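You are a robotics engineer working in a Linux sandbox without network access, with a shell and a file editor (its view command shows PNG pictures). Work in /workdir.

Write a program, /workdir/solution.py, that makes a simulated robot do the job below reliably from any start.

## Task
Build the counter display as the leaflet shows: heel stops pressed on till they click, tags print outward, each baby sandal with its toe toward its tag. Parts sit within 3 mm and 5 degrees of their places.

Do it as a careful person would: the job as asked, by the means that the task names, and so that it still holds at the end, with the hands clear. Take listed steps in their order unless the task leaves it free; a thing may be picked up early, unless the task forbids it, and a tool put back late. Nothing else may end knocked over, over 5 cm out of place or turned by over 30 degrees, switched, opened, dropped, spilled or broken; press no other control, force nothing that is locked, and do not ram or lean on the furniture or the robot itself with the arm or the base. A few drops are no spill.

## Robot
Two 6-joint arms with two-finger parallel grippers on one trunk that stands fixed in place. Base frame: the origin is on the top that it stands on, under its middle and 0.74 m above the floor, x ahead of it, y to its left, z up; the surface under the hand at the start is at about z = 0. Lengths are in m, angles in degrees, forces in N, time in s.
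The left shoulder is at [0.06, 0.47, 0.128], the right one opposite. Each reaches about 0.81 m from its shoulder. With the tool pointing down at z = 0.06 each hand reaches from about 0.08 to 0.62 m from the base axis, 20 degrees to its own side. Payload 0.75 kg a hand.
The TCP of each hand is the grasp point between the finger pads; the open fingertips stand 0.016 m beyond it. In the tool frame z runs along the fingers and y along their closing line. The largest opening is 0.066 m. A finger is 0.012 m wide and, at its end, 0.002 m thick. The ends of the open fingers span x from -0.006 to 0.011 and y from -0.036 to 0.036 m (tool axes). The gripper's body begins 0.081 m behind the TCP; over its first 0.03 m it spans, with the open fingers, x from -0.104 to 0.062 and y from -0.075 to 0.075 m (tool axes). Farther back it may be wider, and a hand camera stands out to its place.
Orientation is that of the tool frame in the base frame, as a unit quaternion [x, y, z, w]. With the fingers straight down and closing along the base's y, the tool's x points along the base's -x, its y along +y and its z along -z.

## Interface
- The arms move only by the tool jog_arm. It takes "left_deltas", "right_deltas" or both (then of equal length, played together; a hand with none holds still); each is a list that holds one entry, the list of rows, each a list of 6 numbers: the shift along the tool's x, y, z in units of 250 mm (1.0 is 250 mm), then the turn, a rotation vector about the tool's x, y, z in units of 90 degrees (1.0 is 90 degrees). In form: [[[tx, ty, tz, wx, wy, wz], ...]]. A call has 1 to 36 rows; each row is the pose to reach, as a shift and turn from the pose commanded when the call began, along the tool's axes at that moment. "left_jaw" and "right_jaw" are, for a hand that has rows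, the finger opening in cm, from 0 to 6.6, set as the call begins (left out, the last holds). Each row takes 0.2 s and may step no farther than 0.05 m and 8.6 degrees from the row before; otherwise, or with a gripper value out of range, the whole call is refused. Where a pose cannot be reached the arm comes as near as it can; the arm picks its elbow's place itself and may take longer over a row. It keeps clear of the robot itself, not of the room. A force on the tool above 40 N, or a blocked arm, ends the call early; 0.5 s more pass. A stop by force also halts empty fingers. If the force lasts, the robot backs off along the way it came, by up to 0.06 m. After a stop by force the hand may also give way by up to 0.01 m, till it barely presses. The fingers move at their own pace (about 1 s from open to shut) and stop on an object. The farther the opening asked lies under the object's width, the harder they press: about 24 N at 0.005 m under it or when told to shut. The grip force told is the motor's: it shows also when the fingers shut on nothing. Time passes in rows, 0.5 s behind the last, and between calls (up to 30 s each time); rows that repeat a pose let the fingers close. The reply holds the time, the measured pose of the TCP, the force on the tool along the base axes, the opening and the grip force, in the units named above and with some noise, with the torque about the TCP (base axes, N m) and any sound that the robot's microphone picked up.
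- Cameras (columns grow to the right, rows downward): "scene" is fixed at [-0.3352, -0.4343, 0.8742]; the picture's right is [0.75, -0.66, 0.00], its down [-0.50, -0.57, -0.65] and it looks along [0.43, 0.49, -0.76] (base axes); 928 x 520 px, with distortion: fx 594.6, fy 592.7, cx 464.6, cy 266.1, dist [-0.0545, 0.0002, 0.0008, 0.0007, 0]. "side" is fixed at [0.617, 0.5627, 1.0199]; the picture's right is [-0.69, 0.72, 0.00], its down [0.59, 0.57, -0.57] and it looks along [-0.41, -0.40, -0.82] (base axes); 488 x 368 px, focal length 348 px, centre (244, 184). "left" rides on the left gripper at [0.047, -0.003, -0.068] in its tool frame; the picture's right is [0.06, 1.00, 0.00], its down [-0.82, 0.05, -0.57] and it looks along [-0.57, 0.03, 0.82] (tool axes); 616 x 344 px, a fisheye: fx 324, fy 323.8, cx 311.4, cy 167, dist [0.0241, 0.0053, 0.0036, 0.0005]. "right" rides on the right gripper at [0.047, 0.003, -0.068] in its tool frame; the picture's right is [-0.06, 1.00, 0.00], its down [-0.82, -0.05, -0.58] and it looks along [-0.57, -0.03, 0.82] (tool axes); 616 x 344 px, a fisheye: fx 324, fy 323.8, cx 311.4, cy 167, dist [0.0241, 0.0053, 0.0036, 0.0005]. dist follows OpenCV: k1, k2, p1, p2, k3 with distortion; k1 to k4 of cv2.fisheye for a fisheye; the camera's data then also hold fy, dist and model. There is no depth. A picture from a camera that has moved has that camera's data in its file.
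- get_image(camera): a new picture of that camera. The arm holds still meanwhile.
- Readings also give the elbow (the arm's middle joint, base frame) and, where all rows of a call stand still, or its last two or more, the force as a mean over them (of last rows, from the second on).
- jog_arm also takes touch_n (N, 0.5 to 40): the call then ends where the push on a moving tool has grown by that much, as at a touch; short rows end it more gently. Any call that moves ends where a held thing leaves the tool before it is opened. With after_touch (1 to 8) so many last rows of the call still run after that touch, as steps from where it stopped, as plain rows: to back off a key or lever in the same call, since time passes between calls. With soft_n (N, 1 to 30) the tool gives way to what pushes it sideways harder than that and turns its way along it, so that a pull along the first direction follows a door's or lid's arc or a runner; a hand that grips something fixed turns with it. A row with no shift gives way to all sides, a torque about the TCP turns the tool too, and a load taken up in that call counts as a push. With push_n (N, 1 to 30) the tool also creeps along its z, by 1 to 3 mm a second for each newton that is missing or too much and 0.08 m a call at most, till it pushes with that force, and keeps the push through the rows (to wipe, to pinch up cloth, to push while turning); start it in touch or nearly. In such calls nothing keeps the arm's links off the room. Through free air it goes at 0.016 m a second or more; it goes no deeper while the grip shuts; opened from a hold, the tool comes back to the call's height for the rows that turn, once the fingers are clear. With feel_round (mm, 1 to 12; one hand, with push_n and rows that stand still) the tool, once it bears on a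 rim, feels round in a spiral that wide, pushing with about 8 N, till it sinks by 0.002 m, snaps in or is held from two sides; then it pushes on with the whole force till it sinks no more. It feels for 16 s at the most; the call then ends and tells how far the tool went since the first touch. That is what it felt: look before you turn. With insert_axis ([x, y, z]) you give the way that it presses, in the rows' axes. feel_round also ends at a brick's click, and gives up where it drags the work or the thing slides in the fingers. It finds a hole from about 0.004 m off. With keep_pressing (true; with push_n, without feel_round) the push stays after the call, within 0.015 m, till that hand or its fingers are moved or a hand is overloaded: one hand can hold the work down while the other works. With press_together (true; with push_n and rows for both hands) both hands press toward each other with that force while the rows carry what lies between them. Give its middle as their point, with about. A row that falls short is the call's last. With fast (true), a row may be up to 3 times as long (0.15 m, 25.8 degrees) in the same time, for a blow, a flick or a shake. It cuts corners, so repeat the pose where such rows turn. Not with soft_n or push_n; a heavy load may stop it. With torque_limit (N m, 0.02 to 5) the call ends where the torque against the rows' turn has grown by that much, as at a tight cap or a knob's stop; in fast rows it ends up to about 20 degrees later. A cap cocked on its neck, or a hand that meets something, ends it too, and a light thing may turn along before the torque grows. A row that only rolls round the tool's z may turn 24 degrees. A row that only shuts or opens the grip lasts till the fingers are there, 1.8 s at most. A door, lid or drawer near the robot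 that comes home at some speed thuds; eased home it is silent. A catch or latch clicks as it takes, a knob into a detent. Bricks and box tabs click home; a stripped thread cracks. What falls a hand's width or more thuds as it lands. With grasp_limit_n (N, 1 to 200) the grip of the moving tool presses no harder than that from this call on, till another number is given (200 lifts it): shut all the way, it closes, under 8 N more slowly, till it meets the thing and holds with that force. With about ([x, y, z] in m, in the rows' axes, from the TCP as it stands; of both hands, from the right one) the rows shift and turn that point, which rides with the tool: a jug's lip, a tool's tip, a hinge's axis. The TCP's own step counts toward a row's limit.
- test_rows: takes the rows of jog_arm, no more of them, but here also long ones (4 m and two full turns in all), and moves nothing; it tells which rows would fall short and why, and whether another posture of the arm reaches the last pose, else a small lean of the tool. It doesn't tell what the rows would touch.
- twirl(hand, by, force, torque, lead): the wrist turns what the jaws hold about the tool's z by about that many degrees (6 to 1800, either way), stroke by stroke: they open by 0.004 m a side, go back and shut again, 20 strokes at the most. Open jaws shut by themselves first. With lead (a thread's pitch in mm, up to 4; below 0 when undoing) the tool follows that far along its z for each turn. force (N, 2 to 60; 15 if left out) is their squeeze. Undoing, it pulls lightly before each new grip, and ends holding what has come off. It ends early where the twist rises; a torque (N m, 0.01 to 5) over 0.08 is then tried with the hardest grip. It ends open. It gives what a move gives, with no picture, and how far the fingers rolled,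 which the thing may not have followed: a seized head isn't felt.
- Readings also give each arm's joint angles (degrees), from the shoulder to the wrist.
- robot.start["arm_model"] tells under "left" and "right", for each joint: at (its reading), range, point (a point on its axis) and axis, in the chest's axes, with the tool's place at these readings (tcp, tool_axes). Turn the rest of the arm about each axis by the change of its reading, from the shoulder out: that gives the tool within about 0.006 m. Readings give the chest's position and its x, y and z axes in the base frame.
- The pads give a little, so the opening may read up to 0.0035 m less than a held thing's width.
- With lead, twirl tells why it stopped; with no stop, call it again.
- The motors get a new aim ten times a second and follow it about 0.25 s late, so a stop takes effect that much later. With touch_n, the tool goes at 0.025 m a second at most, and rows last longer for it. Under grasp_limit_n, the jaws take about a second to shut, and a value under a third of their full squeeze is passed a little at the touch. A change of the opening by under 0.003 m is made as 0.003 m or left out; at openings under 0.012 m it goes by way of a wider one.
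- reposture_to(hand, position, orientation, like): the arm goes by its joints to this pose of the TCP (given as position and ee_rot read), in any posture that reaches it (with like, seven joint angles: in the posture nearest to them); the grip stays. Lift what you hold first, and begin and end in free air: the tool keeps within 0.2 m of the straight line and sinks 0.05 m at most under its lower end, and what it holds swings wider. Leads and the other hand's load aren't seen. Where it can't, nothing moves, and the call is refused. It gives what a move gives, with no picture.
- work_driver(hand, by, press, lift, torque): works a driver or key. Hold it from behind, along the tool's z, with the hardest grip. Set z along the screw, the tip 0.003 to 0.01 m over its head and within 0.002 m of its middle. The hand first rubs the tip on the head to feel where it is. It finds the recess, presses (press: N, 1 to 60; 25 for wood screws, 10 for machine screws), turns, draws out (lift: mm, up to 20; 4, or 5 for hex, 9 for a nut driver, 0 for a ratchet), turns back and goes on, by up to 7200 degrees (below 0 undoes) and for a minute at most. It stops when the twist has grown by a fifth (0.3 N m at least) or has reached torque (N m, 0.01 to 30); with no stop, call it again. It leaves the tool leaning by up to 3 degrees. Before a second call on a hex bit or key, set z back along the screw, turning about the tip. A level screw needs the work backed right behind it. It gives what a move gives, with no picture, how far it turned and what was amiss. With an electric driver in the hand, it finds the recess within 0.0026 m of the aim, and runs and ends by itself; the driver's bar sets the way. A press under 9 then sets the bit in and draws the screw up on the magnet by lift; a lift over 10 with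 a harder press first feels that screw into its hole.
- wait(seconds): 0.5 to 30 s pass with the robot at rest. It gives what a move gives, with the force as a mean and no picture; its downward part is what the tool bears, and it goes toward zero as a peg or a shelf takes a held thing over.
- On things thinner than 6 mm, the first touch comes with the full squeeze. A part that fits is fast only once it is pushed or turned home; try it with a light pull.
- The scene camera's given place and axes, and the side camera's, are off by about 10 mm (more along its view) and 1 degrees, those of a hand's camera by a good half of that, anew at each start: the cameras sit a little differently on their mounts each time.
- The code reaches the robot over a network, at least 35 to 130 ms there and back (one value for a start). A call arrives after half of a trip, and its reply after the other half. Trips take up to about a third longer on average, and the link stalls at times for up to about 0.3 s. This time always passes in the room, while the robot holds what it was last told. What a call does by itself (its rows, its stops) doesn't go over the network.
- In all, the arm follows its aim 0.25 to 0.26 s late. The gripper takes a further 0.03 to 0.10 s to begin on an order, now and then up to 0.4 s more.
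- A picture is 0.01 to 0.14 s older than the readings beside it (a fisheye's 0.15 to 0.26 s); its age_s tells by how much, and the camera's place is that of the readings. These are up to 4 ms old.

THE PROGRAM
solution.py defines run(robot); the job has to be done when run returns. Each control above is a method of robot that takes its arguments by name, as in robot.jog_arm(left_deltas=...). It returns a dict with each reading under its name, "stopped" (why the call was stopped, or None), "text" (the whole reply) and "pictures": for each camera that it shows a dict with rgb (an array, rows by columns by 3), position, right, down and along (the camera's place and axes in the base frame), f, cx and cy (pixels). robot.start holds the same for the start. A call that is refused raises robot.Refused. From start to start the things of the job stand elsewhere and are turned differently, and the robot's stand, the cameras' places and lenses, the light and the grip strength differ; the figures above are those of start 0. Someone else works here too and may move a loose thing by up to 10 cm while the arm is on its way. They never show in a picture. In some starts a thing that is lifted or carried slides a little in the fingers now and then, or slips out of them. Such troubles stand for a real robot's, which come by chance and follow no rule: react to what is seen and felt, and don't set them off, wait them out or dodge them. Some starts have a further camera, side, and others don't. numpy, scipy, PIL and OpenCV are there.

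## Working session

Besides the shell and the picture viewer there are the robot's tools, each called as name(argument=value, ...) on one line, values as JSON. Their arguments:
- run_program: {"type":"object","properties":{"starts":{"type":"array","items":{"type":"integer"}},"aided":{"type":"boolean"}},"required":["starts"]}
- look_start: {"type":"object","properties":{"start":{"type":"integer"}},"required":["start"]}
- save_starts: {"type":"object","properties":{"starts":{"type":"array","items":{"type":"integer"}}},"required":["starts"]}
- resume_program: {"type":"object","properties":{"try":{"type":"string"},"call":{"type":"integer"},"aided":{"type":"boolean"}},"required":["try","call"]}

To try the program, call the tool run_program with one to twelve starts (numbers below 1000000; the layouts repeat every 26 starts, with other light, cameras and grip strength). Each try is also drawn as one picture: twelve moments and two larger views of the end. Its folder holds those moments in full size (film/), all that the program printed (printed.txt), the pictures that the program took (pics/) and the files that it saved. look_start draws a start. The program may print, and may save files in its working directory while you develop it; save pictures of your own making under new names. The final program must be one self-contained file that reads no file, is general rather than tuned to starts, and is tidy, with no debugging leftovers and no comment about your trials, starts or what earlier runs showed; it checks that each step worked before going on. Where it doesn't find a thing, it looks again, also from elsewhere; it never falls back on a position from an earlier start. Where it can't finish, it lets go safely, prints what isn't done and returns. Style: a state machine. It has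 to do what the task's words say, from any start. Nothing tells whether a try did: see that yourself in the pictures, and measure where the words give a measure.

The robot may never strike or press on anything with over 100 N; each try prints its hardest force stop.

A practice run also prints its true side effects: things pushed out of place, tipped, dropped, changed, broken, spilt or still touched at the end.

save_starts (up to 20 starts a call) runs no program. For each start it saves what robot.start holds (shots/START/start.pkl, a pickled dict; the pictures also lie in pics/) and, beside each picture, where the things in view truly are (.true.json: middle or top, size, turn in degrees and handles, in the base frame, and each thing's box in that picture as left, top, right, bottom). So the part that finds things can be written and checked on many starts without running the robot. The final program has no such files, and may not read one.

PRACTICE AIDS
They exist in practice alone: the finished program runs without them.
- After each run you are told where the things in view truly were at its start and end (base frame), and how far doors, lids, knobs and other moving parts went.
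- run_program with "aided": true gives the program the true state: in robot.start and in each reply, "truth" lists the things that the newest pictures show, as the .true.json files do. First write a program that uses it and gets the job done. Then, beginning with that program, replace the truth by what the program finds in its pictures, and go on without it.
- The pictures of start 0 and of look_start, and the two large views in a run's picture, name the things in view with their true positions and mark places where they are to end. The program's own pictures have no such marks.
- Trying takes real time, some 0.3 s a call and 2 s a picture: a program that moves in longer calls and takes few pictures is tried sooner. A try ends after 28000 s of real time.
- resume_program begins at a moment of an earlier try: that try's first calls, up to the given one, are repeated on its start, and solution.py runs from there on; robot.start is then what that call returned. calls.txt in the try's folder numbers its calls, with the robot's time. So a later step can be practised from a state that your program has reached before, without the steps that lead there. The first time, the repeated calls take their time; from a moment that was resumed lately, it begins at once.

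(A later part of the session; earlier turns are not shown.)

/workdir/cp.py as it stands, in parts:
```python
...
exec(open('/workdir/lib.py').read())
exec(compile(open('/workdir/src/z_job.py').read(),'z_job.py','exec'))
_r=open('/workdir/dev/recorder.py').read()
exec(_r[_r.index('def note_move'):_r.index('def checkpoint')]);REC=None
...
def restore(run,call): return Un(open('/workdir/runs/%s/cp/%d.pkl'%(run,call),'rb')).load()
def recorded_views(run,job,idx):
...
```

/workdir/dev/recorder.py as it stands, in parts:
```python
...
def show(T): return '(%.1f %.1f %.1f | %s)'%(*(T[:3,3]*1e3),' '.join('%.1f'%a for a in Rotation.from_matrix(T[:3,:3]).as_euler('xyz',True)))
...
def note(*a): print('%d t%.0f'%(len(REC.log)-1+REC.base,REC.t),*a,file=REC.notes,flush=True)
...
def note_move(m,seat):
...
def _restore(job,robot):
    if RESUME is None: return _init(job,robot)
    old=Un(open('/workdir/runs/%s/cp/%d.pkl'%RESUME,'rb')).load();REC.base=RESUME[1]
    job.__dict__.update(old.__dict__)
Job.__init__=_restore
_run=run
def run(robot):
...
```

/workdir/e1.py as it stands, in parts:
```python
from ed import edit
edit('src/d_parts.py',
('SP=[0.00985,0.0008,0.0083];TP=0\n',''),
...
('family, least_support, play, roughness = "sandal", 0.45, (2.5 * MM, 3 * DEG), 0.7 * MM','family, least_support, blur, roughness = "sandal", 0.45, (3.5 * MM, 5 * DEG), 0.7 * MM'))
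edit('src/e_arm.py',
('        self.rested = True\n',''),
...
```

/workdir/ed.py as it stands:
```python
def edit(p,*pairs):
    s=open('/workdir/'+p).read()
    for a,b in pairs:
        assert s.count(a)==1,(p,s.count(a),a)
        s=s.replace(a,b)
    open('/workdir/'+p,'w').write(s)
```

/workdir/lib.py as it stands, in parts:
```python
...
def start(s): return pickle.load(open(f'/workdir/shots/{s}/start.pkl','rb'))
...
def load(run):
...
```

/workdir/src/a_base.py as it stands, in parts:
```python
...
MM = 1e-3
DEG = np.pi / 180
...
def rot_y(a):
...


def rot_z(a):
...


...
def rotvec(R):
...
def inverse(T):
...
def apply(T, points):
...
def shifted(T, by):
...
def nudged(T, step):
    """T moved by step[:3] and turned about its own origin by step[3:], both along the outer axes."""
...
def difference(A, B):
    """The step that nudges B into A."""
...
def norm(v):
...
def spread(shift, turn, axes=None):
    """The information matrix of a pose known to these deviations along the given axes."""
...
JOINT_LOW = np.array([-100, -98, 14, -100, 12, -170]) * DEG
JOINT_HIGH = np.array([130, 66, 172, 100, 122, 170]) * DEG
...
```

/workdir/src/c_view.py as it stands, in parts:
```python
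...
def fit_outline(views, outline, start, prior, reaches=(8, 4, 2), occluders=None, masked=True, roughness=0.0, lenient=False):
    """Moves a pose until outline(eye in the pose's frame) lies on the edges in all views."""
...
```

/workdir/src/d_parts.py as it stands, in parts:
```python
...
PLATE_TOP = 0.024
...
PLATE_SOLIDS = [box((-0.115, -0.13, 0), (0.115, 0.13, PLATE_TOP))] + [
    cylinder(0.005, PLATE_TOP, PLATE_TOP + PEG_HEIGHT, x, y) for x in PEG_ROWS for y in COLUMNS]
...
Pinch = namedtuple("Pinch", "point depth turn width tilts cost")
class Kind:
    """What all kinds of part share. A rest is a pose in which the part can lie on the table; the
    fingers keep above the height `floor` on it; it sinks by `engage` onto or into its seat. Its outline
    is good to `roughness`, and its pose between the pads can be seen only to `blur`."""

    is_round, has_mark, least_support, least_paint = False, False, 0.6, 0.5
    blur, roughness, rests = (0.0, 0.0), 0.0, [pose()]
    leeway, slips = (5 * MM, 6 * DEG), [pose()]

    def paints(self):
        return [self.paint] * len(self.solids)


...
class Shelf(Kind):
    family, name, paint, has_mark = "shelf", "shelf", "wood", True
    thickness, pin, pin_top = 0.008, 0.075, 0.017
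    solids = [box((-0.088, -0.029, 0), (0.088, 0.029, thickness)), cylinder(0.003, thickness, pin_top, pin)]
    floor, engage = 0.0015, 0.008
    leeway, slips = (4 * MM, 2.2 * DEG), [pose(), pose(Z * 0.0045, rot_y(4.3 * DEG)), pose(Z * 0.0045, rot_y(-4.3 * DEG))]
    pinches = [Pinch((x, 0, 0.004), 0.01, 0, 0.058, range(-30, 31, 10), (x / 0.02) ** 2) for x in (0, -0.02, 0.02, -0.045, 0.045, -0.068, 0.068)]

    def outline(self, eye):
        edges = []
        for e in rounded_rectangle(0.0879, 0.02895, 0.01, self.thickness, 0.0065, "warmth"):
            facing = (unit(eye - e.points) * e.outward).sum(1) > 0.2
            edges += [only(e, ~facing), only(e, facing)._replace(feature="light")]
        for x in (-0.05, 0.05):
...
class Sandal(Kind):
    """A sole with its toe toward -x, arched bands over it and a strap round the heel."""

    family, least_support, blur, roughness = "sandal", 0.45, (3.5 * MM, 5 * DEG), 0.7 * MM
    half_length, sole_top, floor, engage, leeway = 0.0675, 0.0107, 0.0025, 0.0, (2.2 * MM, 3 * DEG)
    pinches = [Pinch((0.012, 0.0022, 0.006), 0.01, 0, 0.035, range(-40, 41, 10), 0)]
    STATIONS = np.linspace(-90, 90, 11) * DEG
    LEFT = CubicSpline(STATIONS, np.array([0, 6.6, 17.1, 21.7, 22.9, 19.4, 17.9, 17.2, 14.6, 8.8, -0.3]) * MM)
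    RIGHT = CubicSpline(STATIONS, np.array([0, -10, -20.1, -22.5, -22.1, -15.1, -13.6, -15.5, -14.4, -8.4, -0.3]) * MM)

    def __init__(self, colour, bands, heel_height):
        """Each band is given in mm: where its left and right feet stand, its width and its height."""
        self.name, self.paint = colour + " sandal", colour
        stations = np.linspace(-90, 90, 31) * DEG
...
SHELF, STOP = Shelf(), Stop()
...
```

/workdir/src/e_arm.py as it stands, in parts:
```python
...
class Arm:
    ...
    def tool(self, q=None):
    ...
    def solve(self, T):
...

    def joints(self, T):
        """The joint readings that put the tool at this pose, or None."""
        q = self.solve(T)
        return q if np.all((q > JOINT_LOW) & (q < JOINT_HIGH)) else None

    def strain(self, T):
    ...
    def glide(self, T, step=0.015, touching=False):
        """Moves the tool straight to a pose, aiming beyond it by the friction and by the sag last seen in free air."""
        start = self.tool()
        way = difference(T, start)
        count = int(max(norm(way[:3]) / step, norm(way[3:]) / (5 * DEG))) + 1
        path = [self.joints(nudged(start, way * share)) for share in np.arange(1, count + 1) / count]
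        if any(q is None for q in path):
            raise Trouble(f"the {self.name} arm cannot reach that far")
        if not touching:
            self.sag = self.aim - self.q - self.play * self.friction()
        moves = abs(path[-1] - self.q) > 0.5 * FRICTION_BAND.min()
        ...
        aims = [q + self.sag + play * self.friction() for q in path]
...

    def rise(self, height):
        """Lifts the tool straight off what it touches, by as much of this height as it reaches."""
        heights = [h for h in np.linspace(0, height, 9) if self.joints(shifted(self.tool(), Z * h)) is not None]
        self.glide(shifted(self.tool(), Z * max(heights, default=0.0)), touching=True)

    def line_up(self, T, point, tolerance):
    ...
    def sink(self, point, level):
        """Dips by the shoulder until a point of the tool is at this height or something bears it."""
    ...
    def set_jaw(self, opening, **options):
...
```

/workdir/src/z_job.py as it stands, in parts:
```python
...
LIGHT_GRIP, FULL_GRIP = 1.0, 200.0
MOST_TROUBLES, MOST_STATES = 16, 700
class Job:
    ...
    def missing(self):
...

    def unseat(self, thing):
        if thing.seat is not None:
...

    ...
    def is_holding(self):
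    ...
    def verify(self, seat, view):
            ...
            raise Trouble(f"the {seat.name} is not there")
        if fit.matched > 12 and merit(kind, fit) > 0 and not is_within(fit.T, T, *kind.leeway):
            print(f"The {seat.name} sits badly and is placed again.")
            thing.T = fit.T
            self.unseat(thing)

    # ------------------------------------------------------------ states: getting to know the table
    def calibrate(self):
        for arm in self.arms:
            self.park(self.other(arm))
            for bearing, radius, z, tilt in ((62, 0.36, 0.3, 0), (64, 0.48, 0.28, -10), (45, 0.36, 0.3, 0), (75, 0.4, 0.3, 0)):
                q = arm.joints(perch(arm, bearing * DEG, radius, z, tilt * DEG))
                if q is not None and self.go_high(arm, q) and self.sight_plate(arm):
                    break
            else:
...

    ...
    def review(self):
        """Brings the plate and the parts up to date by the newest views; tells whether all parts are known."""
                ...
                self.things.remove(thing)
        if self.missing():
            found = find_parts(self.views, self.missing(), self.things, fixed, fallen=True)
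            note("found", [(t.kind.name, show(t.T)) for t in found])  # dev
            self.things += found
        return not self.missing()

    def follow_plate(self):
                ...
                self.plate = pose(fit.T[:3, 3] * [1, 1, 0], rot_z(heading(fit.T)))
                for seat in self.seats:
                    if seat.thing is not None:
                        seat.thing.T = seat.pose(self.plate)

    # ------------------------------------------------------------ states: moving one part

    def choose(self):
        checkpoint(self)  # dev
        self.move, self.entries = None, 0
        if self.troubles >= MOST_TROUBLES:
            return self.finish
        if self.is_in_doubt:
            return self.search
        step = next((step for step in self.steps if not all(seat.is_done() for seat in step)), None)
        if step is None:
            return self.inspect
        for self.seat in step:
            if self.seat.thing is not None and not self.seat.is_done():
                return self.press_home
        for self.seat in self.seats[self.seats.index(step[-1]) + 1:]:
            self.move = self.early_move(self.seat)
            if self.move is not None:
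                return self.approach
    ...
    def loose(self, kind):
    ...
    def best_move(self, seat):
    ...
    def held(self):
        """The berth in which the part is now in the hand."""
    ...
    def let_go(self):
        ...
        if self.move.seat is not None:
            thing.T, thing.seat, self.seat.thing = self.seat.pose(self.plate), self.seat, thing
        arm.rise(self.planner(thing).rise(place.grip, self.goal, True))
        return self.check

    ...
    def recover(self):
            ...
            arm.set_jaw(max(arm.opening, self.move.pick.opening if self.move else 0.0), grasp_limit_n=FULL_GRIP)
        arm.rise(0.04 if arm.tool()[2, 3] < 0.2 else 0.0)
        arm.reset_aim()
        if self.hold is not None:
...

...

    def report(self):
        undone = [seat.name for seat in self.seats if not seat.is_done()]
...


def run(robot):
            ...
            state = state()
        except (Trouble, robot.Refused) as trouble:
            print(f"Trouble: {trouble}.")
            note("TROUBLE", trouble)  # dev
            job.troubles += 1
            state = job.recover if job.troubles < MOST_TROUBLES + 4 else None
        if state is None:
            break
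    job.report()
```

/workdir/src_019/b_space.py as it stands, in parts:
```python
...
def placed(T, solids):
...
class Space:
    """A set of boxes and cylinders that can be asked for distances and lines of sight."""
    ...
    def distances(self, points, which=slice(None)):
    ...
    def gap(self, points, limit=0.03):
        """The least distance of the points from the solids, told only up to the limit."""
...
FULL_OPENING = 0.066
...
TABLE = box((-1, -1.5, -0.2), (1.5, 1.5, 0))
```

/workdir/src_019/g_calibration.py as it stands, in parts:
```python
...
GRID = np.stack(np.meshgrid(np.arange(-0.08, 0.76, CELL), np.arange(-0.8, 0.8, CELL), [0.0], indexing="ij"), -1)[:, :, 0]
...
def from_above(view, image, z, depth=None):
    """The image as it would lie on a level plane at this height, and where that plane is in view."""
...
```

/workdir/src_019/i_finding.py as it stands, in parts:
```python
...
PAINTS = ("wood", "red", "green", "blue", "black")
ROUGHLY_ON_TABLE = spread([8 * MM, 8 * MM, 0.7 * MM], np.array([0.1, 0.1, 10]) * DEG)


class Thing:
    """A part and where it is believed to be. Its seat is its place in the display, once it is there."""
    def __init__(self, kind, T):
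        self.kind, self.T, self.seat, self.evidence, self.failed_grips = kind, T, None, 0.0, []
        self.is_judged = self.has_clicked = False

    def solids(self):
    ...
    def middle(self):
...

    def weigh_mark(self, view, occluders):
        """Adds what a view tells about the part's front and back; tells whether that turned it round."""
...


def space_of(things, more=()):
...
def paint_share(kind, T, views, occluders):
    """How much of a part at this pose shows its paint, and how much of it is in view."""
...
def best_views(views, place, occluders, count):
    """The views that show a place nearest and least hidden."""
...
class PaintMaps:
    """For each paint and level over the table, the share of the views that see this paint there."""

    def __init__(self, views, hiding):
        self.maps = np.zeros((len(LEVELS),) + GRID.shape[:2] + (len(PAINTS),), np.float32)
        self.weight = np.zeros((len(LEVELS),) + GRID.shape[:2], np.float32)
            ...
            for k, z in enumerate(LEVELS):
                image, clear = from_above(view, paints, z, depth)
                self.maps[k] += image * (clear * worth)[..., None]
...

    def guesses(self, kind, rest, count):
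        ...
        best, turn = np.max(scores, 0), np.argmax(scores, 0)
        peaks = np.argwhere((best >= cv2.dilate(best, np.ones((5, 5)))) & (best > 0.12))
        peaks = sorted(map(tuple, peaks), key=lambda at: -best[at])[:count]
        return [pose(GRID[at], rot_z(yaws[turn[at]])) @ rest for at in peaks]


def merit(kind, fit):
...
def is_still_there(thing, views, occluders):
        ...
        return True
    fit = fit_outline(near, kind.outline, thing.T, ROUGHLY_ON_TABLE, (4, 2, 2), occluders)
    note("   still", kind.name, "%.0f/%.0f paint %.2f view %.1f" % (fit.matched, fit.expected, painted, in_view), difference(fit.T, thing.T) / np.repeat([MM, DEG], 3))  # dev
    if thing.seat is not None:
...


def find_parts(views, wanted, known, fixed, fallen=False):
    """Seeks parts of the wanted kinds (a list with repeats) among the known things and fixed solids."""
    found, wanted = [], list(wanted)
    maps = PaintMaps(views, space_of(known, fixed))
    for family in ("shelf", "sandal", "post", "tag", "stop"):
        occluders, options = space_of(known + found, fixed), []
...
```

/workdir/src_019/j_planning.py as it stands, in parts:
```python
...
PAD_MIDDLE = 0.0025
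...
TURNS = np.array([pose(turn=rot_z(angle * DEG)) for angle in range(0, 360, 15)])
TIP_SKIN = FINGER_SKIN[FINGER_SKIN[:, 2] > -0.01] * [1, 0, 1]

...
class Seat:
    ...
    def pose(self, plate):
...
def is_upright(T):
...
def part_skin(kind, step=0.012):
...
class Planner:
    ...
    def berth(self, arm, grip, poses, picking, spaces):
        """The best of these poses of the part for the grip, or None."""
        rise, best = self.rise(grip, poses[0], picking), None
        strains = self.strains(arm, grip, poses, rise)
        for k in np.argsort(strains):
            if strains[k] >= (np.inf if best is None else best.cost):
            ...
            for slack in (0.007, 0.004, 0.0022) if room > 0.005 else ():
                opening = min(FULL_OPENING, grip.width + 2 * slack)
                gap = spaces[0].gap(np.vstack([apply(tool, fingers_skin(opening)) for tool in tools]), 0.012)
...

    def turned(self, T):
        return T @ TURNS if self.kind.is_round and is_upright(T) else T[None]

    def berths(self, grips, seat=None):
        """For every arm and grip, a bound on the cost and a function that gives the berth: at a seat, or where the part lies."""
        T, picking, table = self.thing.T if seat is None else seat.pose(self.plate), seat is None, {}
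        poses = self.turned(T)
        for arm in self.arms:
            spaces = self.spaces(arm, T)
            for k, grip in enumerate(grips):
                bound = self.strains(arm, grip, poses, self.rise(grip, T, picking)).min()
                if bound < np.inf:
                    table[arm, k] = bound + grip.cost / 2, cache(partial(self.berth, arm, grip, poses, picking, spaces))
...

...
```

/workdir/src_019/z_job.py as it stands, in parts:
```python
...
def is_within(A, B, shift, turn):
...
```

View /workdir/runs/020_start108/film.png

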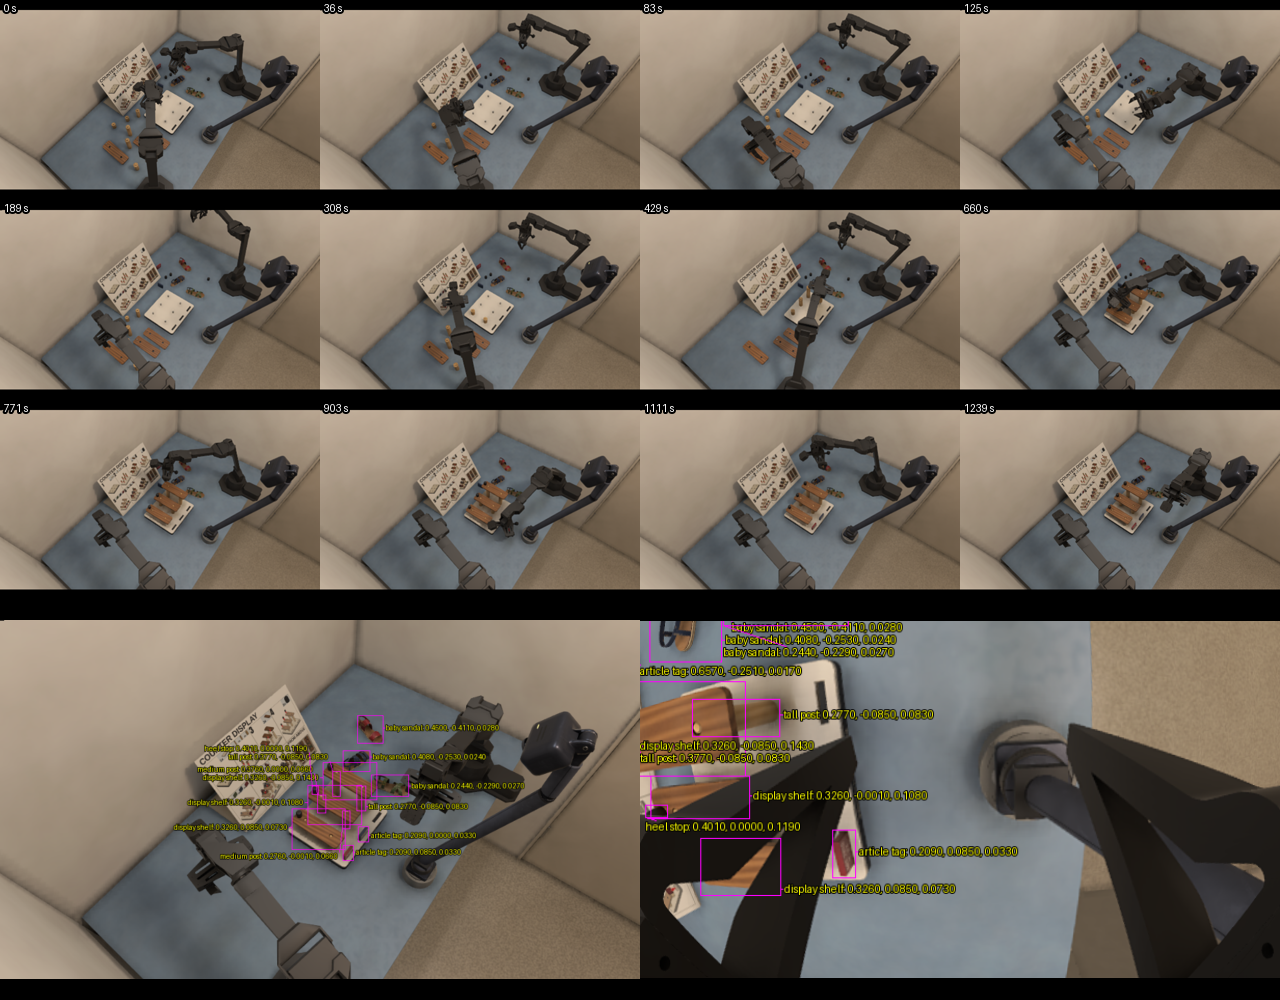

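```bash
cd /workdir && python3 - <<'EOF'
import pickle
s=pickle.load(open('shots/0/start.pkl','rb'))
m=s['arm_model']['right']
print(m if not isinstance(m,dict) else {k:(v if k!='joints' else [j['range'] for j in v]) for k,v in m.items()})
EOF
python3 t6.py 020_start108 95 88 s=1.3
```

```text
{'at': [51.97, 16.13, 0.0, 70.63, -0.02, 94.12, 51.75], 'range': [[-175.0, 175.0], [-104.0, 70.0], [0.0, 0.0], [2.0, 178.0], [-175.0, 175.0], [-105.0, 126.0], [-175.0, 175.0]], 'point': [[0.06, -0.47, -0.048], [0.06, -0.47, 0.0], [0.06, -0.47, 0.0], [0.1466, -0.3593, 0.2717], [0.2696, -0.202, 0.283], [0.3311, -0.1234, 0.2887], [0.3301, -0.1246, 0.1839]], 'axis': [[0.0, 0.0, 1.0], [-0.7877, 0.616, 0.0], [0.0, 0.0, 0.0], [-0.7877, 0.616, 0.0], [0.615, 0.7865, 0.0566], [-0.7877, 0.616, -0.0003], [-0.0091, -0.0122, -0.9999]], 'slides': [False, False, False, False, False, False, False], 'tcp': [0.3293, -0.1258, 0.089], 'tool_axes': [[-1.0, -0.0031, 0.0084], [-0.0032, 0.9999, -0.0122], [-0.0084, -0.0122, -0.9999]]}
```

View /workdir/v/a.png

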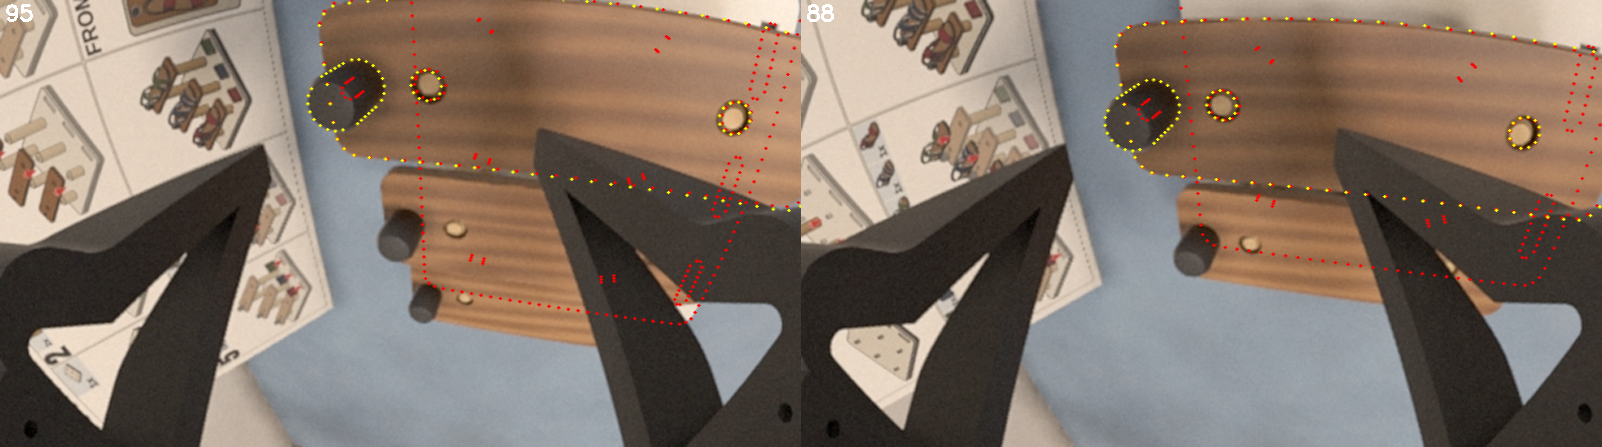

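```bash
cd /workdir && cp -r src src_020 && cat > e2.py <<'EOF'
from ed import edit
edit('src/d_parts.py',
('''    is good to `roughness`, and its pose between the pads can be seen only to `blur`."""''',
'''    is good to `roughness`, and its pose between the pads can be seen only to `blur`. In its seat it may
    be off by `leeway` (sideways, in height, in turn); `slips` are the ways in which it may sit badly."""'''),
('leeway, slips = (5 * MM, 6 * DEG), [pose()]','leeway, slips = (4.5 * MM, 5 * MM, 6 * DEG), [pose()]'),
('leeway, slips = (4 * MM, 2.2 * DEG), [','leeway, slips = (4 * MM, 3.5 * MM, 3.2 * DEG), ['),
('0.0, (2.2 * MM, 3 * DEG)','0.0, (1.8 * MM, 4 * MM, 3 * DEG)'),
('Pinch((0.012, 0.0022, 0.006)','Pinch((0.012, 0.0006, 0.006)'))
edit('src/e_arm.py',
('''    def joints(self, T):
        """The joint readings that put the tool at this pose, or None."""
        q = self.solve(T)
        return q if np.all((q > JOINT_LOW) & (q < JOINT_HIGH)) else None
''','''    def joints(self, T, excess=0.0):
        """The joint readings that put the tool at this pose, or None."""
        q = self.solve(T)
        return q if np.all((q > JOINT_LOW - excess) & (q < JOINT_HIGH + excess)) else None
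'''),
('path = [self.joints(nudged(start, way * share)) for','path = [self.joints(nudged(start, way * share), 2.5 * DEG) for'),
('''        heights = [h for h in np.linspace(0, height, 9) if self.joints(shifted(self.tool(), Z * h)) is not None]
        self.glide(shifted(self.tool(), Z * max(heights, default=0.0)), touching=True)
''','''        for T in (shifted(self.tool(), Z * h) for h in np.linspace(height, 0, 8, endpoint=False)):
            if self.joints(T) is not None:
                return self.glide(T, touching=True)
'''))
edit('src/j_planning.py',
('''TIP_SKIN = FINGER''','''SKEWS = np.array([pose(turn=rot_z(turn * DEG) @ rot_y(lean * DEG)) for turn in (0, -15, 15, -30, 30) for lean in (0, -12, 12, -24, 24)])
TIP_SKIN = FINGER'''),
('''        rise, best = self.rise(grip, poses[0], picking), None
        strains = self.strains(arm, grip, poses, rise)
''','''        rise, best, skews = self.rise(grip, poses[0], picking), None, self.skews(poses)
        strains = self.strains(arm, grip, poses, rise) + (skews / (12 * DEG)) ** 2
'''),
('opening = min(FULL_OPENING, grip.width + 2 * slack)','opening = min(FULL_OPENING, grip.width + 2 * slack + 0.04 * np.sin(skews[k]))'),
('''    def turned(self, T):
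        return T @ TURNS if self.kind.is_round and is_upright(T) else T[None]
''','''    def turned(self, T):
        return T @ TURNS if self.kind.is_round and is_upright(T) else T[None]

    def skewed(self, T, grip):
        """The poses that a hand may go by to pick the part: a thin one swings into line with the closing pads."""
        pivot = pose(apply(grip.T, (PAD_MIDDLE, 0, 0.006)))
        return T @ pivot @ SKEWS @ inverse(pivot) if grip.width < 0.01 else self.turned(T)

    def skews(self, poses):
        return norm(rotvec(poses[0, :3, :3].T @ poses[:, :3, :3])) * (not self.kind.is_round)
'''),
('''        poses = self.turned(T)
        for arm in self.arms:
            spaces = self.spaces(arm, T)
            for k, grip in enumerate(grips):
                bound = self.strains(arm, grip, poses, self.rise(grip, T, picking)).min()
''','''        for arm in self.arms:
            spaces = self.spaces(arm, T)
            for k, grip in enumerate(grips):
                poses = self.skewed(T, grip) if picking else self.turned(T)
                bound = (self.strains(arm, grip, poses, self.rise(grip, T, picking)) + (self.skews(poses) / (12 * DEG)) ** 2).min()
'''),
('''        T = seat.pose(self.plate)
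        if not aside and apply(held.grip.T, TIP_SKIN)[:, 2].min() > self.kind.floor - 2.5 * MM:
''','''        T, tips = seat.pose(self.plate), apply(held.grip.T, TIP_SKIN)
        if not aside and tips[:, 2].min() > self.kind.floor - 2.5 * MM and Space(self.kind.solids).gap(tips) < -1.5 * MM:
'''))
edit('src/i_finding.py',
('''ROUGHLY_ON_TABLE = spread([8 * MM, 8 * MM, 0.7 * MM], np.array([0.1, 0.1, 10]) * DEG)
''','''ROUGHLY_ON_TABLE = spread([8 * MM, 8 * MM, 0.7 * MM], np.array([0.1, 0.1, 10]) * DEG)
DROPPED = spread([8 * MM, 8 * MM, 4 * MM], np.array([3, 3, 10]) * DEG)
'''),
('''    """For each paint and level over the table, the share of the views that see this paint there."""

    def __init__(self, views, hiding):
''','''    """For each paint and level over the ground, the share of the views that see this paint there."""

    def __init__(self, views, hiding, ground):
        self.ground = ground.T[2, 3] + ground.half[2]
        self.is_over = Space([ground]).distances(GRID.reshape(-1, 3) + Z * self.ground).reshape(GRID.shape[:2]) < MM
'''),
('image, clear = from_above(view, paints, z, depth)','image, clear = from_above(view, paints, self.ground + z, depth)'),
('& (best > 0.12))','& (best > 0.12) & self.is_over)'),
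('return [pose(GRID[at], rot_z(yaws[turn[at]])) @ rest for at in peaks]','return [pose(GRID[at] + Z * self.ground, rot_z(yaws[turn[at]])) @ rest for at in peaks]'),
('''def find_parts(views, wanted, known, fixed, fallen=False):
    """Seeks parts of the wanted kinds (a list with repeats) among the known things and fixed solids."""
    found, wanted = [], list(wanted)
    maps = PaintMaps(views, space_of(known, fixed))
''','''def find_near(views, kind, T, occluders):
    """Seeks a part that has been dropped onto this pose; None if it is not there."""
    near = best_views(views, Thing(kind, T).middle(), occluders, 3)
    starts = [shifted(T @ slip, 0.007 * way) for slip in kind.slips for way in (0 * X, X, -X, Y, -Y, Z)]
    fits = [fit_outline(near, kind.outline, start, DROPPED, (10, 6, 3, 2), occluders) for start in starts if near]
    fit = max(fits, key=partial(merit, kind), default=None)
    if fit is None or merit(kind, fit) < 0.05 or paint_share(kind, fit.T, near, occluders)[0] < kind.least_paint:
        return None
    return Thing(kind, fit.T)


def find_parts(views, wanted, known, fixed, ground=TABLE, fallen=False):
    """Seeks parts of the wanted kinds (a list with repeats) on top of a solid, among the known things and fixed solids."""
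    found, wanted = [], list(wanted)
    maps = PaintMaps(views, space_of(known, fixed), ground)
'''),
('''    fit = fit_outline(near, kind.outline, thing.T, ROUGHLY_ON_TABLE, (4, 2, 2), occluders)
''','''    fit = fit_outline(near, kind.outline, thing.T, ROUGHLY_ON_TABLE if thing.T[2, 3] < PLATE_TOP else DROPPED, (4, 2, 2), occluders)
'''),
('''        self.is_judged = self.has_clicked = False
''','''        self.is_judged, self.has_clicked, self.placings = False, False, 0
'''),
('''    def weigh_mark(''','''    def sits_well(self, T):
        """Whether the part lies near enough to this pose; the demand eases with each placing."""
        miss, (sideways, height, turn) = abs(difference(self.T, T)), np.array(self.kind.leeway) * (0.9 + 0.1 * self.placings)
        return norm(miss[:2]) < sideways and miss[2] < height and miss[3:5 if self.kind.is_round else 6].max() < turn

    def weigh_mark('''))
edit('src/z_job.py',
('''        if fit.matched > 12 and merit(kind, fit) > 0 and not is_within(fit.T, T, *kind.leeway):
            print(f"The {seat.name} sits badly and is placed again.")
            thing.T = fit.T
            self.unseat(thing)
''','''        if fit.matched > 12 and merit(kind, fit) > 0:
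            thing.T = fit.T
            if thing.sits_well(T):
                self.put_in_seat(thing, seat)
            else:
                print(f"The {seat.name} sits badly and is placed again.")
                self.unseat(thing)
'''),
('''    def unseat(self, thing):''','''    def put_in_seat(self, thing, seat):
        thing.T, thing.seat, seat.thing = seat.pose(self.plate), seat, thing

    def unseat(self, thing):'''),
('''            thing.T, thing.seat, self.seat.thing = self.seat.pose(self.plate), self.seat, thing
''','''            self.put_in_seat(thing, self.seat)
            thing.placings += 1
'''),
('''        if self.missing():
            found = find_parts(self.views, self.missing(), self.things, fixed, fallen=True)
            note("found", [(t.kind.name, show(t.T)) for t in found])  # dev
            self.things += found
        return not self.missing()
''','''        for seat in self.seats:
            if seat.thing is None and seat.kind in self.missing() and norm((seat.pose(self.plate)[:3, 3] - self.spot)[:2]) < 0.06:
                self.find_at_seat(seat, space_of(self.things, fixed))
        shelves = [thing.solids()[0] for thing in self.things if thing.kind is SHELF]
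        for ground in [TABLE] + placed(self.plate, PLATE_SOLIDS[:1]) + shelves:
            if self.missing() and (ground is TABLE or len(self.views) > 2):
                found = find_parts(self.views, self.missing(), self.things, fixed, ground, fallen=True)
                note("found", [(t.kind.name, show(t.T)) for t in found])  # dev
                self.things += found
        return not self.missing()

    def find_at_seat(self, seat, occluders):
        """Takes note of a part that has fallen into its seat or onto it."""
        thing = find_near(self.views, seat.kind, seat.pose(self.plate), occluders)
        note("at seat", seat.name, thing and show(thing.T))  # dev
        if thing is not None:
            self.things.append(thing)
            for view in self.views:
                thing.weigh_mark(view, occluders + view.robot_shape)
            if thing.sits_well(seat.pose(self.plate)):
                self.put_in_seat(thing, seat)
'''),
('''        arm.rise(0.04 if arm.tool()[2, 3] < 0.2 else 0.0)
''','''        if arm.tool()[2, 3] < 0.22:
            arm.rise(0.04)
'''),
('''    def report(self):''','''    def give_up(self):
        """Lowers what the hand still holds until something bears it, lets go and clears the hands."""
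        if self.is_holding():
            self.arm.sink(self.hold[:3, 3], 0.0)
            self.arm.set_jaw(self.move.pick.opening, grasp_limit_n=FULL_GRIP)
            self.hold = None
            self.arm.rise(0.06)
        return self.finish

    def report(self):'''),
('''        except (Trouble, robot.Refused) as trouble:
            print(f"Trouble: {trouble}.")
            note("TROUBLE", trouble)  # dev
            job.troubles += 1
            state = job.recover if job.troubles < MOST_TROUBLES + 4 else None
        if state is None:
            break
''','''        except Exception as trouble:
            print(f"Trouble: {trouble}.")
            note("TROUBLE", trouble if isinstance(trouble, Trouble) else traceback.format_exc())  # dev
            job.troubles += 1
            state = job.recover if job.troubles <= MOST_TROUBLES else job.give_up
        if state is None or job.troubles > MOST_TROUBLES + 3:
            break
'''))
edit('dev/recorder.py',("    job.__dict__.update(old.__dict__)\n","    job.__dict__.update(old.__dict__)\n    for t in job.things: t.__dict__.setdefault('placings',0)\n"))
EOF
python3 e2.py && cat > t20.py <<'EOF'
exec(open('cp.py').read())
job=restore('020_start108',621)
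t0=time.time();m=job.best_move(job.steps[3][2]);print(time.time()-t0);note_move(m,job.steps[3][2]);print(show(m.pick.part),show(m.pick.part@m.pick.grip.T))
job=restore('020_start110',336);print([ (t.kind.name,show(t.T)) for t in job.loose(SHELF)])
for t in job.things: t.placings=0
job.things.remove(job.loose(SHELF)[0]);job.spot=np.array([.32,.01,0])
for idx in ([75],[77,78],[77,78,79,80]):
    job.views=recorded_views('020_start110',job,idx);n=len(job.things);t0=time.time();print(job.review(),time.time()-t0,[(t.kind.name,show(t.T),t.seat,t.evidence) for t in job.things[n:]]);job.things=job.things[:n];job.steps[1][2].thing=None
EOF
python3 t20.py | grep -v still
```

```text
1.1043334007263184
MOVE green tag (657.4 -253.8 1.0 | 0.00 0.03 104.84) -> relay (136.0 184.0 0.0 | 0.00 0.00 165.00) right tilt 38 30 open 39 cost 6.2 0.0
(654.7 -243.6 3.2 | 0.00 -23.97 104.84) (657.2 -256.6 32.9 | 152.83 27.18 -178.36)
[('shelf', '(342.4 581.8 0.1 | -0.01 0.02 129.06)')]
at seat shelf in the right column (320.9 12.6 138.6 | -1.15 1.87 -0.68)
True 0.3017559051513672 [('shelf', '(320.9 12.6 138.6 | -1.15 1.87 -0.68)', None, np.float64(1.4455385703580699))]
plate 35/35 [ 0.49 -0.46  0.    0.02 -0.03  0.01]
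at seat shelf in the right column (314.1 5.7 142.0 | 0.38 -1.76 3.22)
True 0.5321967601776123 [('shelf', '(314.1 5.7 142.0 | 0.38 -1.76 3.22)', None, np.float64(0.7637074945385822))]
plate 104/108 [-0.09 -1.15  0.39  0.02  0.12 -0.11]
at seat shelf in the right column (314.1 8.7 139.6 | 0.84 -3.85 0.77)
True 0.8556194305419922 [('shelf', '(314.1 8.7 139.6 | 0.84 -3.85 0.77)', None, np.float64(1.7500857292537493))]
```

```bash
cd /workdir && cat > e3.py <<'EOF'
from ed import edit
edit('src/z_job.py',
('''            if thing.sits_well(seat.pose(self.plate)):
                self.put_in_seat(thing, seat)

''','''
'''),
('''        """Takes note of a part that has fallen into its seat or onto it."""''','''        """Takes note of a part that has fallen into its seat or onto it, so that it is placed afresh."""'''),
('''            self.arm.sink(self.hold[:3, 3], 0.0)
''','''            skin = apply(self.hold, part_skin(self.move.thing.kind))
            for _ in range(40):
                if self.arm.bearing < 12 and apply(self.arm.tool(), skin)[:, 2].min() > 2 * MM:
                    self.arm.glide(shifted(self.arm.tool(), -Z * 0.007), touching=True)
'''))
edit('src/z_job.py',("skin = apply(self.hold, part_skin(self.move.thing.kind))\n            for","load = apply(self.hold, part_skin(self.move.thing.kind))\n            for"),("apply(self.arm.tool(), skin)","apply(self.arm.tool(), load)"))
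EOF
python3 e3.py && python3 build.py dev "RESUME=('020_start108',621)"
```

```text
2347 lines
```

resume_program(try="020_start108", call=621)

```text
start 108: the program ran to its end; ended at 1445 s after 314 calls; force stops 0; side effects: none; picture: runs/021_start108/film.png
truly, at the start (base frame, m): short post middle [0.524, 0.302, 0.024], turned -10.0 degrees; short post middle [0.489, 0.214, 0.024], turned 162.0 degrees; display shelf middle [0.258, 0.204, 0.009], turned -91.0 degrees; article tag middle [0.605, -0.277, 0.017], turned -97.0 degrees; baby sandal middle [0.45, -0.411, 0.028], turned -108.0 degrees; medium post middle [0.451, 0.146, 0.042], turned -99.0 degrees; medium post middle [0.233, 0.419, 0.042], turned 34.0 degrees; display shelf middle [0.271, 0.283, 0.009], turned -89.0 degrees; article tag middle [0.481, -0.136, 0.017], turned 3.0 degrees; baby sandal middle [0.408, -0.253, 0.024], turned -12.0 degrees; tall post middle [0.353, 0.346, 0.059], turned -73.0 degrees; tall post middle [0.406, 0.281, 0.059], turned -109.0 degrees; display shelf middle [0.4, 0.423, 0.009], turned -93.0 degrees; article tag middle [0.657, -0.251, 0.017], turned 14.0 degrees; baby sandal middle [0.244, -0.229, 0.027], turned -74.0 degrees; heel stop middle [0.485, -0.272, 0.011], turned -58.0 degrees
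truly, at the end (base frame, m): short post middle [0.376, 0.086, 0.048], turned -32.0 degrees; short post middle [0.276, 0.085, 0.048], turned -174.0 degrees; display shelf middle [0.327, -0.084, 0.143], turned -90.0 degrees; article tag middle [0.209, 0.085, 0.033], turned -90.0 degrees; baby sandal middle [0.318, 0.084, 0.101], turned -89.0 degrees; medium post middle [0.376, 0.0, 0.066], turned -117.0 degrees; medium post middle [0.276, -0.001, 0.066], turned -16.0 degrees; display shelf middle [0.325, 0.0, 0.108], turned -90.0 degrees; article tag middle [0.209, 0.0, 0.033], turned -90.0 degrees; baby sandal middle [0.317, 0.0, 0.132], turned -89.0 degrees; tall post middle [0.377, -0.085, 0.083], turned -97.0 degrees; tall post middle [0.277, -0.085, 0.083], turned -154.0 degrees; display shelf middle [0.325, 0.086, 0.073], turned -89.0 degrees; article tag middle [0.21, -0.086, 0.033], turned 91.0 degrees; baby sandal middle [0.317, -0.086, 0.17], turned -90.0 degrees; heel stop middle [0.4, 0.001, 0.119], turned -27.0 degrees
The red sandal in the left column sits badly and is placed again.
Trouble: the red sandal is not where it was.
The red sandal in the left column sits badly and is placed again.
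The blue sandal in the middle column sits badly and is placed again.
The green sandal in the right column sits badly and is placed again.
The display is built.
```

```bash
cd /workdir && grep -v "miss \|down\|sink\|still" runs/021_start108/notes.txt | cut -d' ' -f3- | sed 's/in the \(.*\) column//' | cut -c1-110 | grep -v "seat v.* 0/0\|grip 0"; cat > t20.py <<'EOF'
exec(open('cp.py').read())
import re
for c in sorted(int(f[:-4]) for f in os.listdir('runs/021_start108/cp'))[:3]:
    job=restore('021_start108',c);print(c,[(t.kind.name,round(t.evidence,2)) for t in job.things if t.kind.has_mark])
for r in ('020_start108','020_start110','020_start111','020_start113','019_start5','019_start6'):
    c=min(int(f[:-4]) for f in os.listdir('runs/%s/cp'%r));job=restore(r,c);print(r,[(t.kind.name,round(float(t.evidence),1)) for t in job.things if t.kind.has_mark])
EOF
python3 t20.py;python3 t6.py 021_start108 0 3 4 7 s=1.3
```

```text
MOVE green tag (657.4 -253.8 1.0 | 0.0 0.0 104.8) -> relay (136.0 184.0 0.0 | 0.0 0.0 165.0) right tilt 38 30 
  confirm v0 27/29 [ 0.4  0.7  0.3 -0.   0.  -0.5]
MOVE green tag (657.8 -253.2 1.3 | -0.0 -0.0 -75.6) -> relay (592.0 -404.0 0.0 | 0.0 0.0 -90.0) right tilt 38 
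  confirm v1 25/25 [-1.4 -1.   1.2  0.  -0.  -0.3]
  hold - 19 v2 19/20 [-1.6  0.2 -0.  -0.   2.9  0.1]
  hold - 17 v3 21/22 [-1.6  0.2 -0.2  0.   3.1  0.1]
  set [-0.5  2.2  2.6  0.  -0.5  0.4] [-1.5, -0.4, 10.0] 23.8
  confirm v4 33/34 [ 0.4  2.3  2.5 -0.  -0.   0.1]
MOVE green tag (592.4 -401.7 2.5 | 0.0 -0.0 -89.9) -> green tag  right tilt 30 30 open 58 cost 0.3 1.4
  confirm v5 22/26 [ 0.5 -0.1  0.6 -0.  -0.  -0.2]
  hold - 16 v6 17/17 [ 1.5 -0.  -3.   0.2  0.7 -0.3]
  hold - 16 v7 18/18 [ 0.7  0.  -1.7  0.2  0.4 -0.3]
  seat v7 19/22 [ 1.6 -0.7 -0.7 -0.  -0.   0.2]
  set [ 1.1  0.2  1.9 -0.3 -0.4 -0.1] [-2.6, -0.8, 12.8] 24.1
  seat v8 31/33 [ 1.6 -0.5 -0.5 -0.  -0.   0.2]
  verify green tag v8 25/26 [0.7 0.1 1.1 0.  0.1 0.5]
MOVE red sandal (450.0 -414.4 -0.5 | 0.0 0.0 -17.9) -> red sandal  right tilt 30 30 open 49 cost 0.8 1.8
  confirm v9 43/49 [ 1.5 -0.5  0.6 -0.   0.   0.8]
  hold + 18 v10 16/51 [ 0.3  0.1 -0.4 -0.  -0.  -0. ]
  hold + 14 v11 22/51 [ 0.9 -0.1 -0.8  0.1  2.6  0.1]
  set [ 0.4  0.5  0.   0.1 -0.3 -0.3] [2.2, 7.2, 5.2] 21.0
  seat v12 13/13 [ 0.4  4.2  1.   0.  -0.   0.4]
  verify red sandal v12 38/47 [-2.6 -0.2 -1.3  0.7 -0.8 -0.6]
MOVE red sandal (314.3 85.7 71.7 | 0.7 -0.8 -0.2) -> red sandal  left tilt 1 0 open 49 cost 0.1 0.1
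  confirm v13 7/75 [ 1.5  3.   0.7 -0.1  0.2  1.9]
TROUBLE the red sandal is not where it was
at seat red sandal  None
found []
  plate v19 58/63 [ 1.4 -0.4  0.1 -0.   0.   0.4]
at seat red sandal  (315.4 72.3 71.7 | -1.5 0.1 -12.2)
MOVE red sandal (315.4 72.3 71.7 | -1.5 0.1 -12.2) -> red sandal  left tilt 10 10 open 49 cost 0.6 0.1
  confirm v20 40/58 [ 0.4 -0.   0.1  0.2 -0.   1. ]
  hold + 25 v21 25/61 [ 0.3  0.3 -0.9 -0.1  0.5 -0.1]
  hold + 24 v22 22/61 [-0.   0.3 -0.5 -0.   0.1 -0.2]
  set [ 0.8 -1.6  0.  -0.3 -0.2  0.1] [-3.7, 5.0, 1.6] 22.4
  hold + 19 v23 27/60 [-3.4 -0.2  4.7  0.1 -4.  -0. ]
  hold + 25 v24 26/56 [-0.6 -0.   0.9  0.1 -0.8 -0. ]
MOVE red sandal (322.0 81.5 89.9 | 0.3 -3.7 -0.1) -> red sandal  left tilt 6 6 open 49 cost 0.6 0.1
  hold + 24 v25 26/57 [-0.4 -0.   0.5  0.1 -0.5 -0.2]
  set [ 1.3  1.   0.3  0.  -0.3  0.5] [0.3, -0.9, 2.7] 22.3
  hold + 26 v26 28/58 [-0.7 -0.1  0.9  0.1 -0.7 -0.3]
  set [-0.2  0.2 -1.2  0.  -0.  -0. ] [-0.7, -0.6, 3.6] 21.8
  seat v27 23/23 [ 0.5 -0.7  0.1 -0.  -0.   0.4]
  verify red sandal v27 41/60 [-5.4  1.4 -1.   0.2 -0.4 -1.3]
MOVE red sandal (311.7 82.4 71.1 | 0.2 -0.4 -0.9) -> red sandal  left tilt 0 0 open 49 cost 0.1 0.1
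  confirm v28 42/60 [-1.   0.1  1.5  0.2  0.7 -0.2]
  hold + 21 v29 31/55 [ 0.1  0.3  1.   0.2 -0.5 -0.3]
  hold + 22 v30 29/54 [ 0.1  0.1  0.9  0.1 -0.5 -0.2]
  set [ 0.9 -0.4  0.8  0.2 -0.  -0.1] [-1.8, 2.3, 3.5] 22.1
  seat v31 28/28 [ 0.7  1.  -0.  -0.  -0.   0.6]
  verify red sandal v31 42/66 [-0.3 -1.   0.9  0.2  0.3 -0.4]
MOVE blue sandal (408.0 -256.6 -1.2 | 0.0 0.1 77.7) -> blue sandal  right tilt 10 10 open 49 cost 0.2 0.1
  confirm v32 36/66 [-0.1  1.9  0.5  0.   0.  -1.1]
  hold + 9 v33 30/72 [-1.1  0.4  2.9  0.1 -7.6 -0.2]
MOVE blue sandal (406.3 -251.0 63.8 | 0.2 -7.1 76.7) -> blue sandal  right tilt 2 2 open 49 cost 0.2 0.1
  hold - 33 v34 41/75 [-0.9 -0.   1.  -0.  -0.2 -0.3]
  set [ 0.5 -2.1 -0.6 -0.2 -0.  -0.1] [-0.1, 0.7, 1.3] 23.0
  hold - 32 v35 37/77 [-0.9  0.1  1.1  0.  -1.1 -0.2]
  set [-0.2 -1.7 -1.5 -0.2  0.1 -0. ] [-0.3, 0.6, 2.1] 22.5
  hold - 33 v36 41/85 [-4.1 -0.2  3.7 -0.1 -5.9 -0.4]
  set [ 0.1 -1.  -0.6 -0.2  0.2  0.3] [-3.1, -4.8, -1.0] 22.9
  seat v37 33/33 [ 0.9  1.1  0.2  0.  -0.   0.5]
  verify blue sandal v37 36/71 [-3.2 -2.  -1.   0.  -1.   0.1]
MOVE blue sandal (314.2 -4.2 106.1 | 0.0 -1.0 0.6) -> blue sandal  right tilt 11 10 open 49 cost 0.2 0.1
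  confirm v38 33/66 [-0.  -0.2  0.  -0.4 -0.  -0.4]
  hold + 33 v39 35/63 [ 0.3 -0.1 -0.2 -0.   0.2 -0. ]
  hold - 32 v40 32/65 [-0.7  0.3  1.4 -0.1 -0.7  0. ]
  set [ 1.   0.7 -0.6  0.1 -0.1 -0. ] [-3.7, -5.9, 0.7] 22.5
  seat v41 31/31 [ 0.5  1.   0.2  0.  -0.   0.4]
  verify blue sandal v41 38/73 [ 0.2 -0.4 -1.1 -0.2 -0.6  0.2]
MOVE green sandal (244.0 -232.9 -0.5 | 0.0 -0.0 16.1) -> green sandal  right tilt 0 0 open 49 cost 0.0 0.1
  confirm v42 58/74 [ 1.   0.6  0.5  0.  -0.  -0.2]
  hold - 34 v43 35/68 [-0.7  0.   1.1 -0.2 -0.7 -0.2]
  hold + 40 v44 40/70 [-0.5  0.3  0.8 -0.1 -0.8 -0.2]
  set [ 0.6  0.2  1.   0.4 -0.1  0. ] [0.7, 1.1, 12.0] 23.9
  seat v45 36/36 [ 1.7  1.1  0.7  0.  -0.   0.1]
  verify green sandal v45 48/77 [-1.1 -1.6  0.2  0.  -0.3  0.2]
MOVE green sandal (317.2 -88.8 142.8 | 0.0 -0.3 0.3) -> green sandal  right tilt 0 0 open 49 cost 0.1 0.1
  confirm v46 48/73 [-0.1 -0.   0.2 -0.1 -0.  -0. ]
  hold + 33 v47 47/72 [-0.9  0.5  0.8 -0.1  0.2 -0.3]
MOVE green sandal (317.1 -89.6 217.0 | 0.2 -0.3 0.3) -> green sandal  right tilt 1 0 open 49 cost 0.1 0.1
  hold + 31 v48 41/72 [-1.   0.3  1.  -0.   0.2 -0.1]
  seat v48 1/1 [-0.   1.2  0.2 -0.  -0.   0. ]
  set [ 0.6  0.1  0.9  0.1 -0.2 -0.1] [-4.0, -6.0, 1.3] 22.9
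  seat v49 36/36 [ 2.   1.3  0.5  0.  -0.   0.3]
  verify green sandal v49 52/76 [-0.8 -1.7  0.  -0.  -0.3 -0. ]
  plate v50 82/82 [ 1.  -0.5  0.2 -0.1 -0.1  0.5]
END cpu 35
621 [('shelf', np.float64(4.88)), ('shelf', np.float64(9.04)), ('shelf', np.float64(6.66)), ('blue tag', np.float64(6.6)), ('green tag', np.float64(0.39)), ('red tag', np.float64(5.09))]
625 [('shelf', np.float64(4.88)), ('shelf', np.float64(9.04)), ('shelf', np.float64(6.66)), ('blue tag', np.float64(6.6)), ('green tag', np.float64(0.04)), ('red tag', np.float64(5.09))]
648 [('shelf', np.float64(4.88)), ('shelf', np.float64(9.04)), ('shelf', np.float64(6.66)), ('blue tag', np.float64(6.6)), ('green tag', np.float64(0.49)), ('red tag', np.float64(5.09))]
020_start108 [('shelf', 4.9), ('shelf', 9.0), ('shelf', 6.7), ('blue tag', 6.6), ('green tag', 0.4), ('red tag', 4.2)]
020_start110 [('shelf', 9.1), ('shelf', 9.8), ('shelf', 8.6), ('red tag', 3.8), ('green tag', 3.0), ('blue tag', 2.2)]
020_start111 [('shelf', 8.7), ('shelf', 9.7), ('shelf', 8.3), ('green tag', 3.5), ('red tag', 7.4), ('blue tag', 5.1)]
020_start113 [('shelf', 10.9), ('shelf', 7.1), ('shelf', 4.1), ('red tag', 2.4), ('green tag', 5.0), ('blue tag', 5.4)]
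019_start5 [('shelf', 8.5), ('shelf', 9.7), ('shelf', 5.3), ('blue tag', 4.6), ('green tag', 2.7), ('red tag', 1.7)]
019_start6 [('shelf', 8.7), ('shelf', 8.0), ('shelf', 7.3), ('green tag', 4.5), ('blue tag', 2.8), ('red tag', 2.5)]
```

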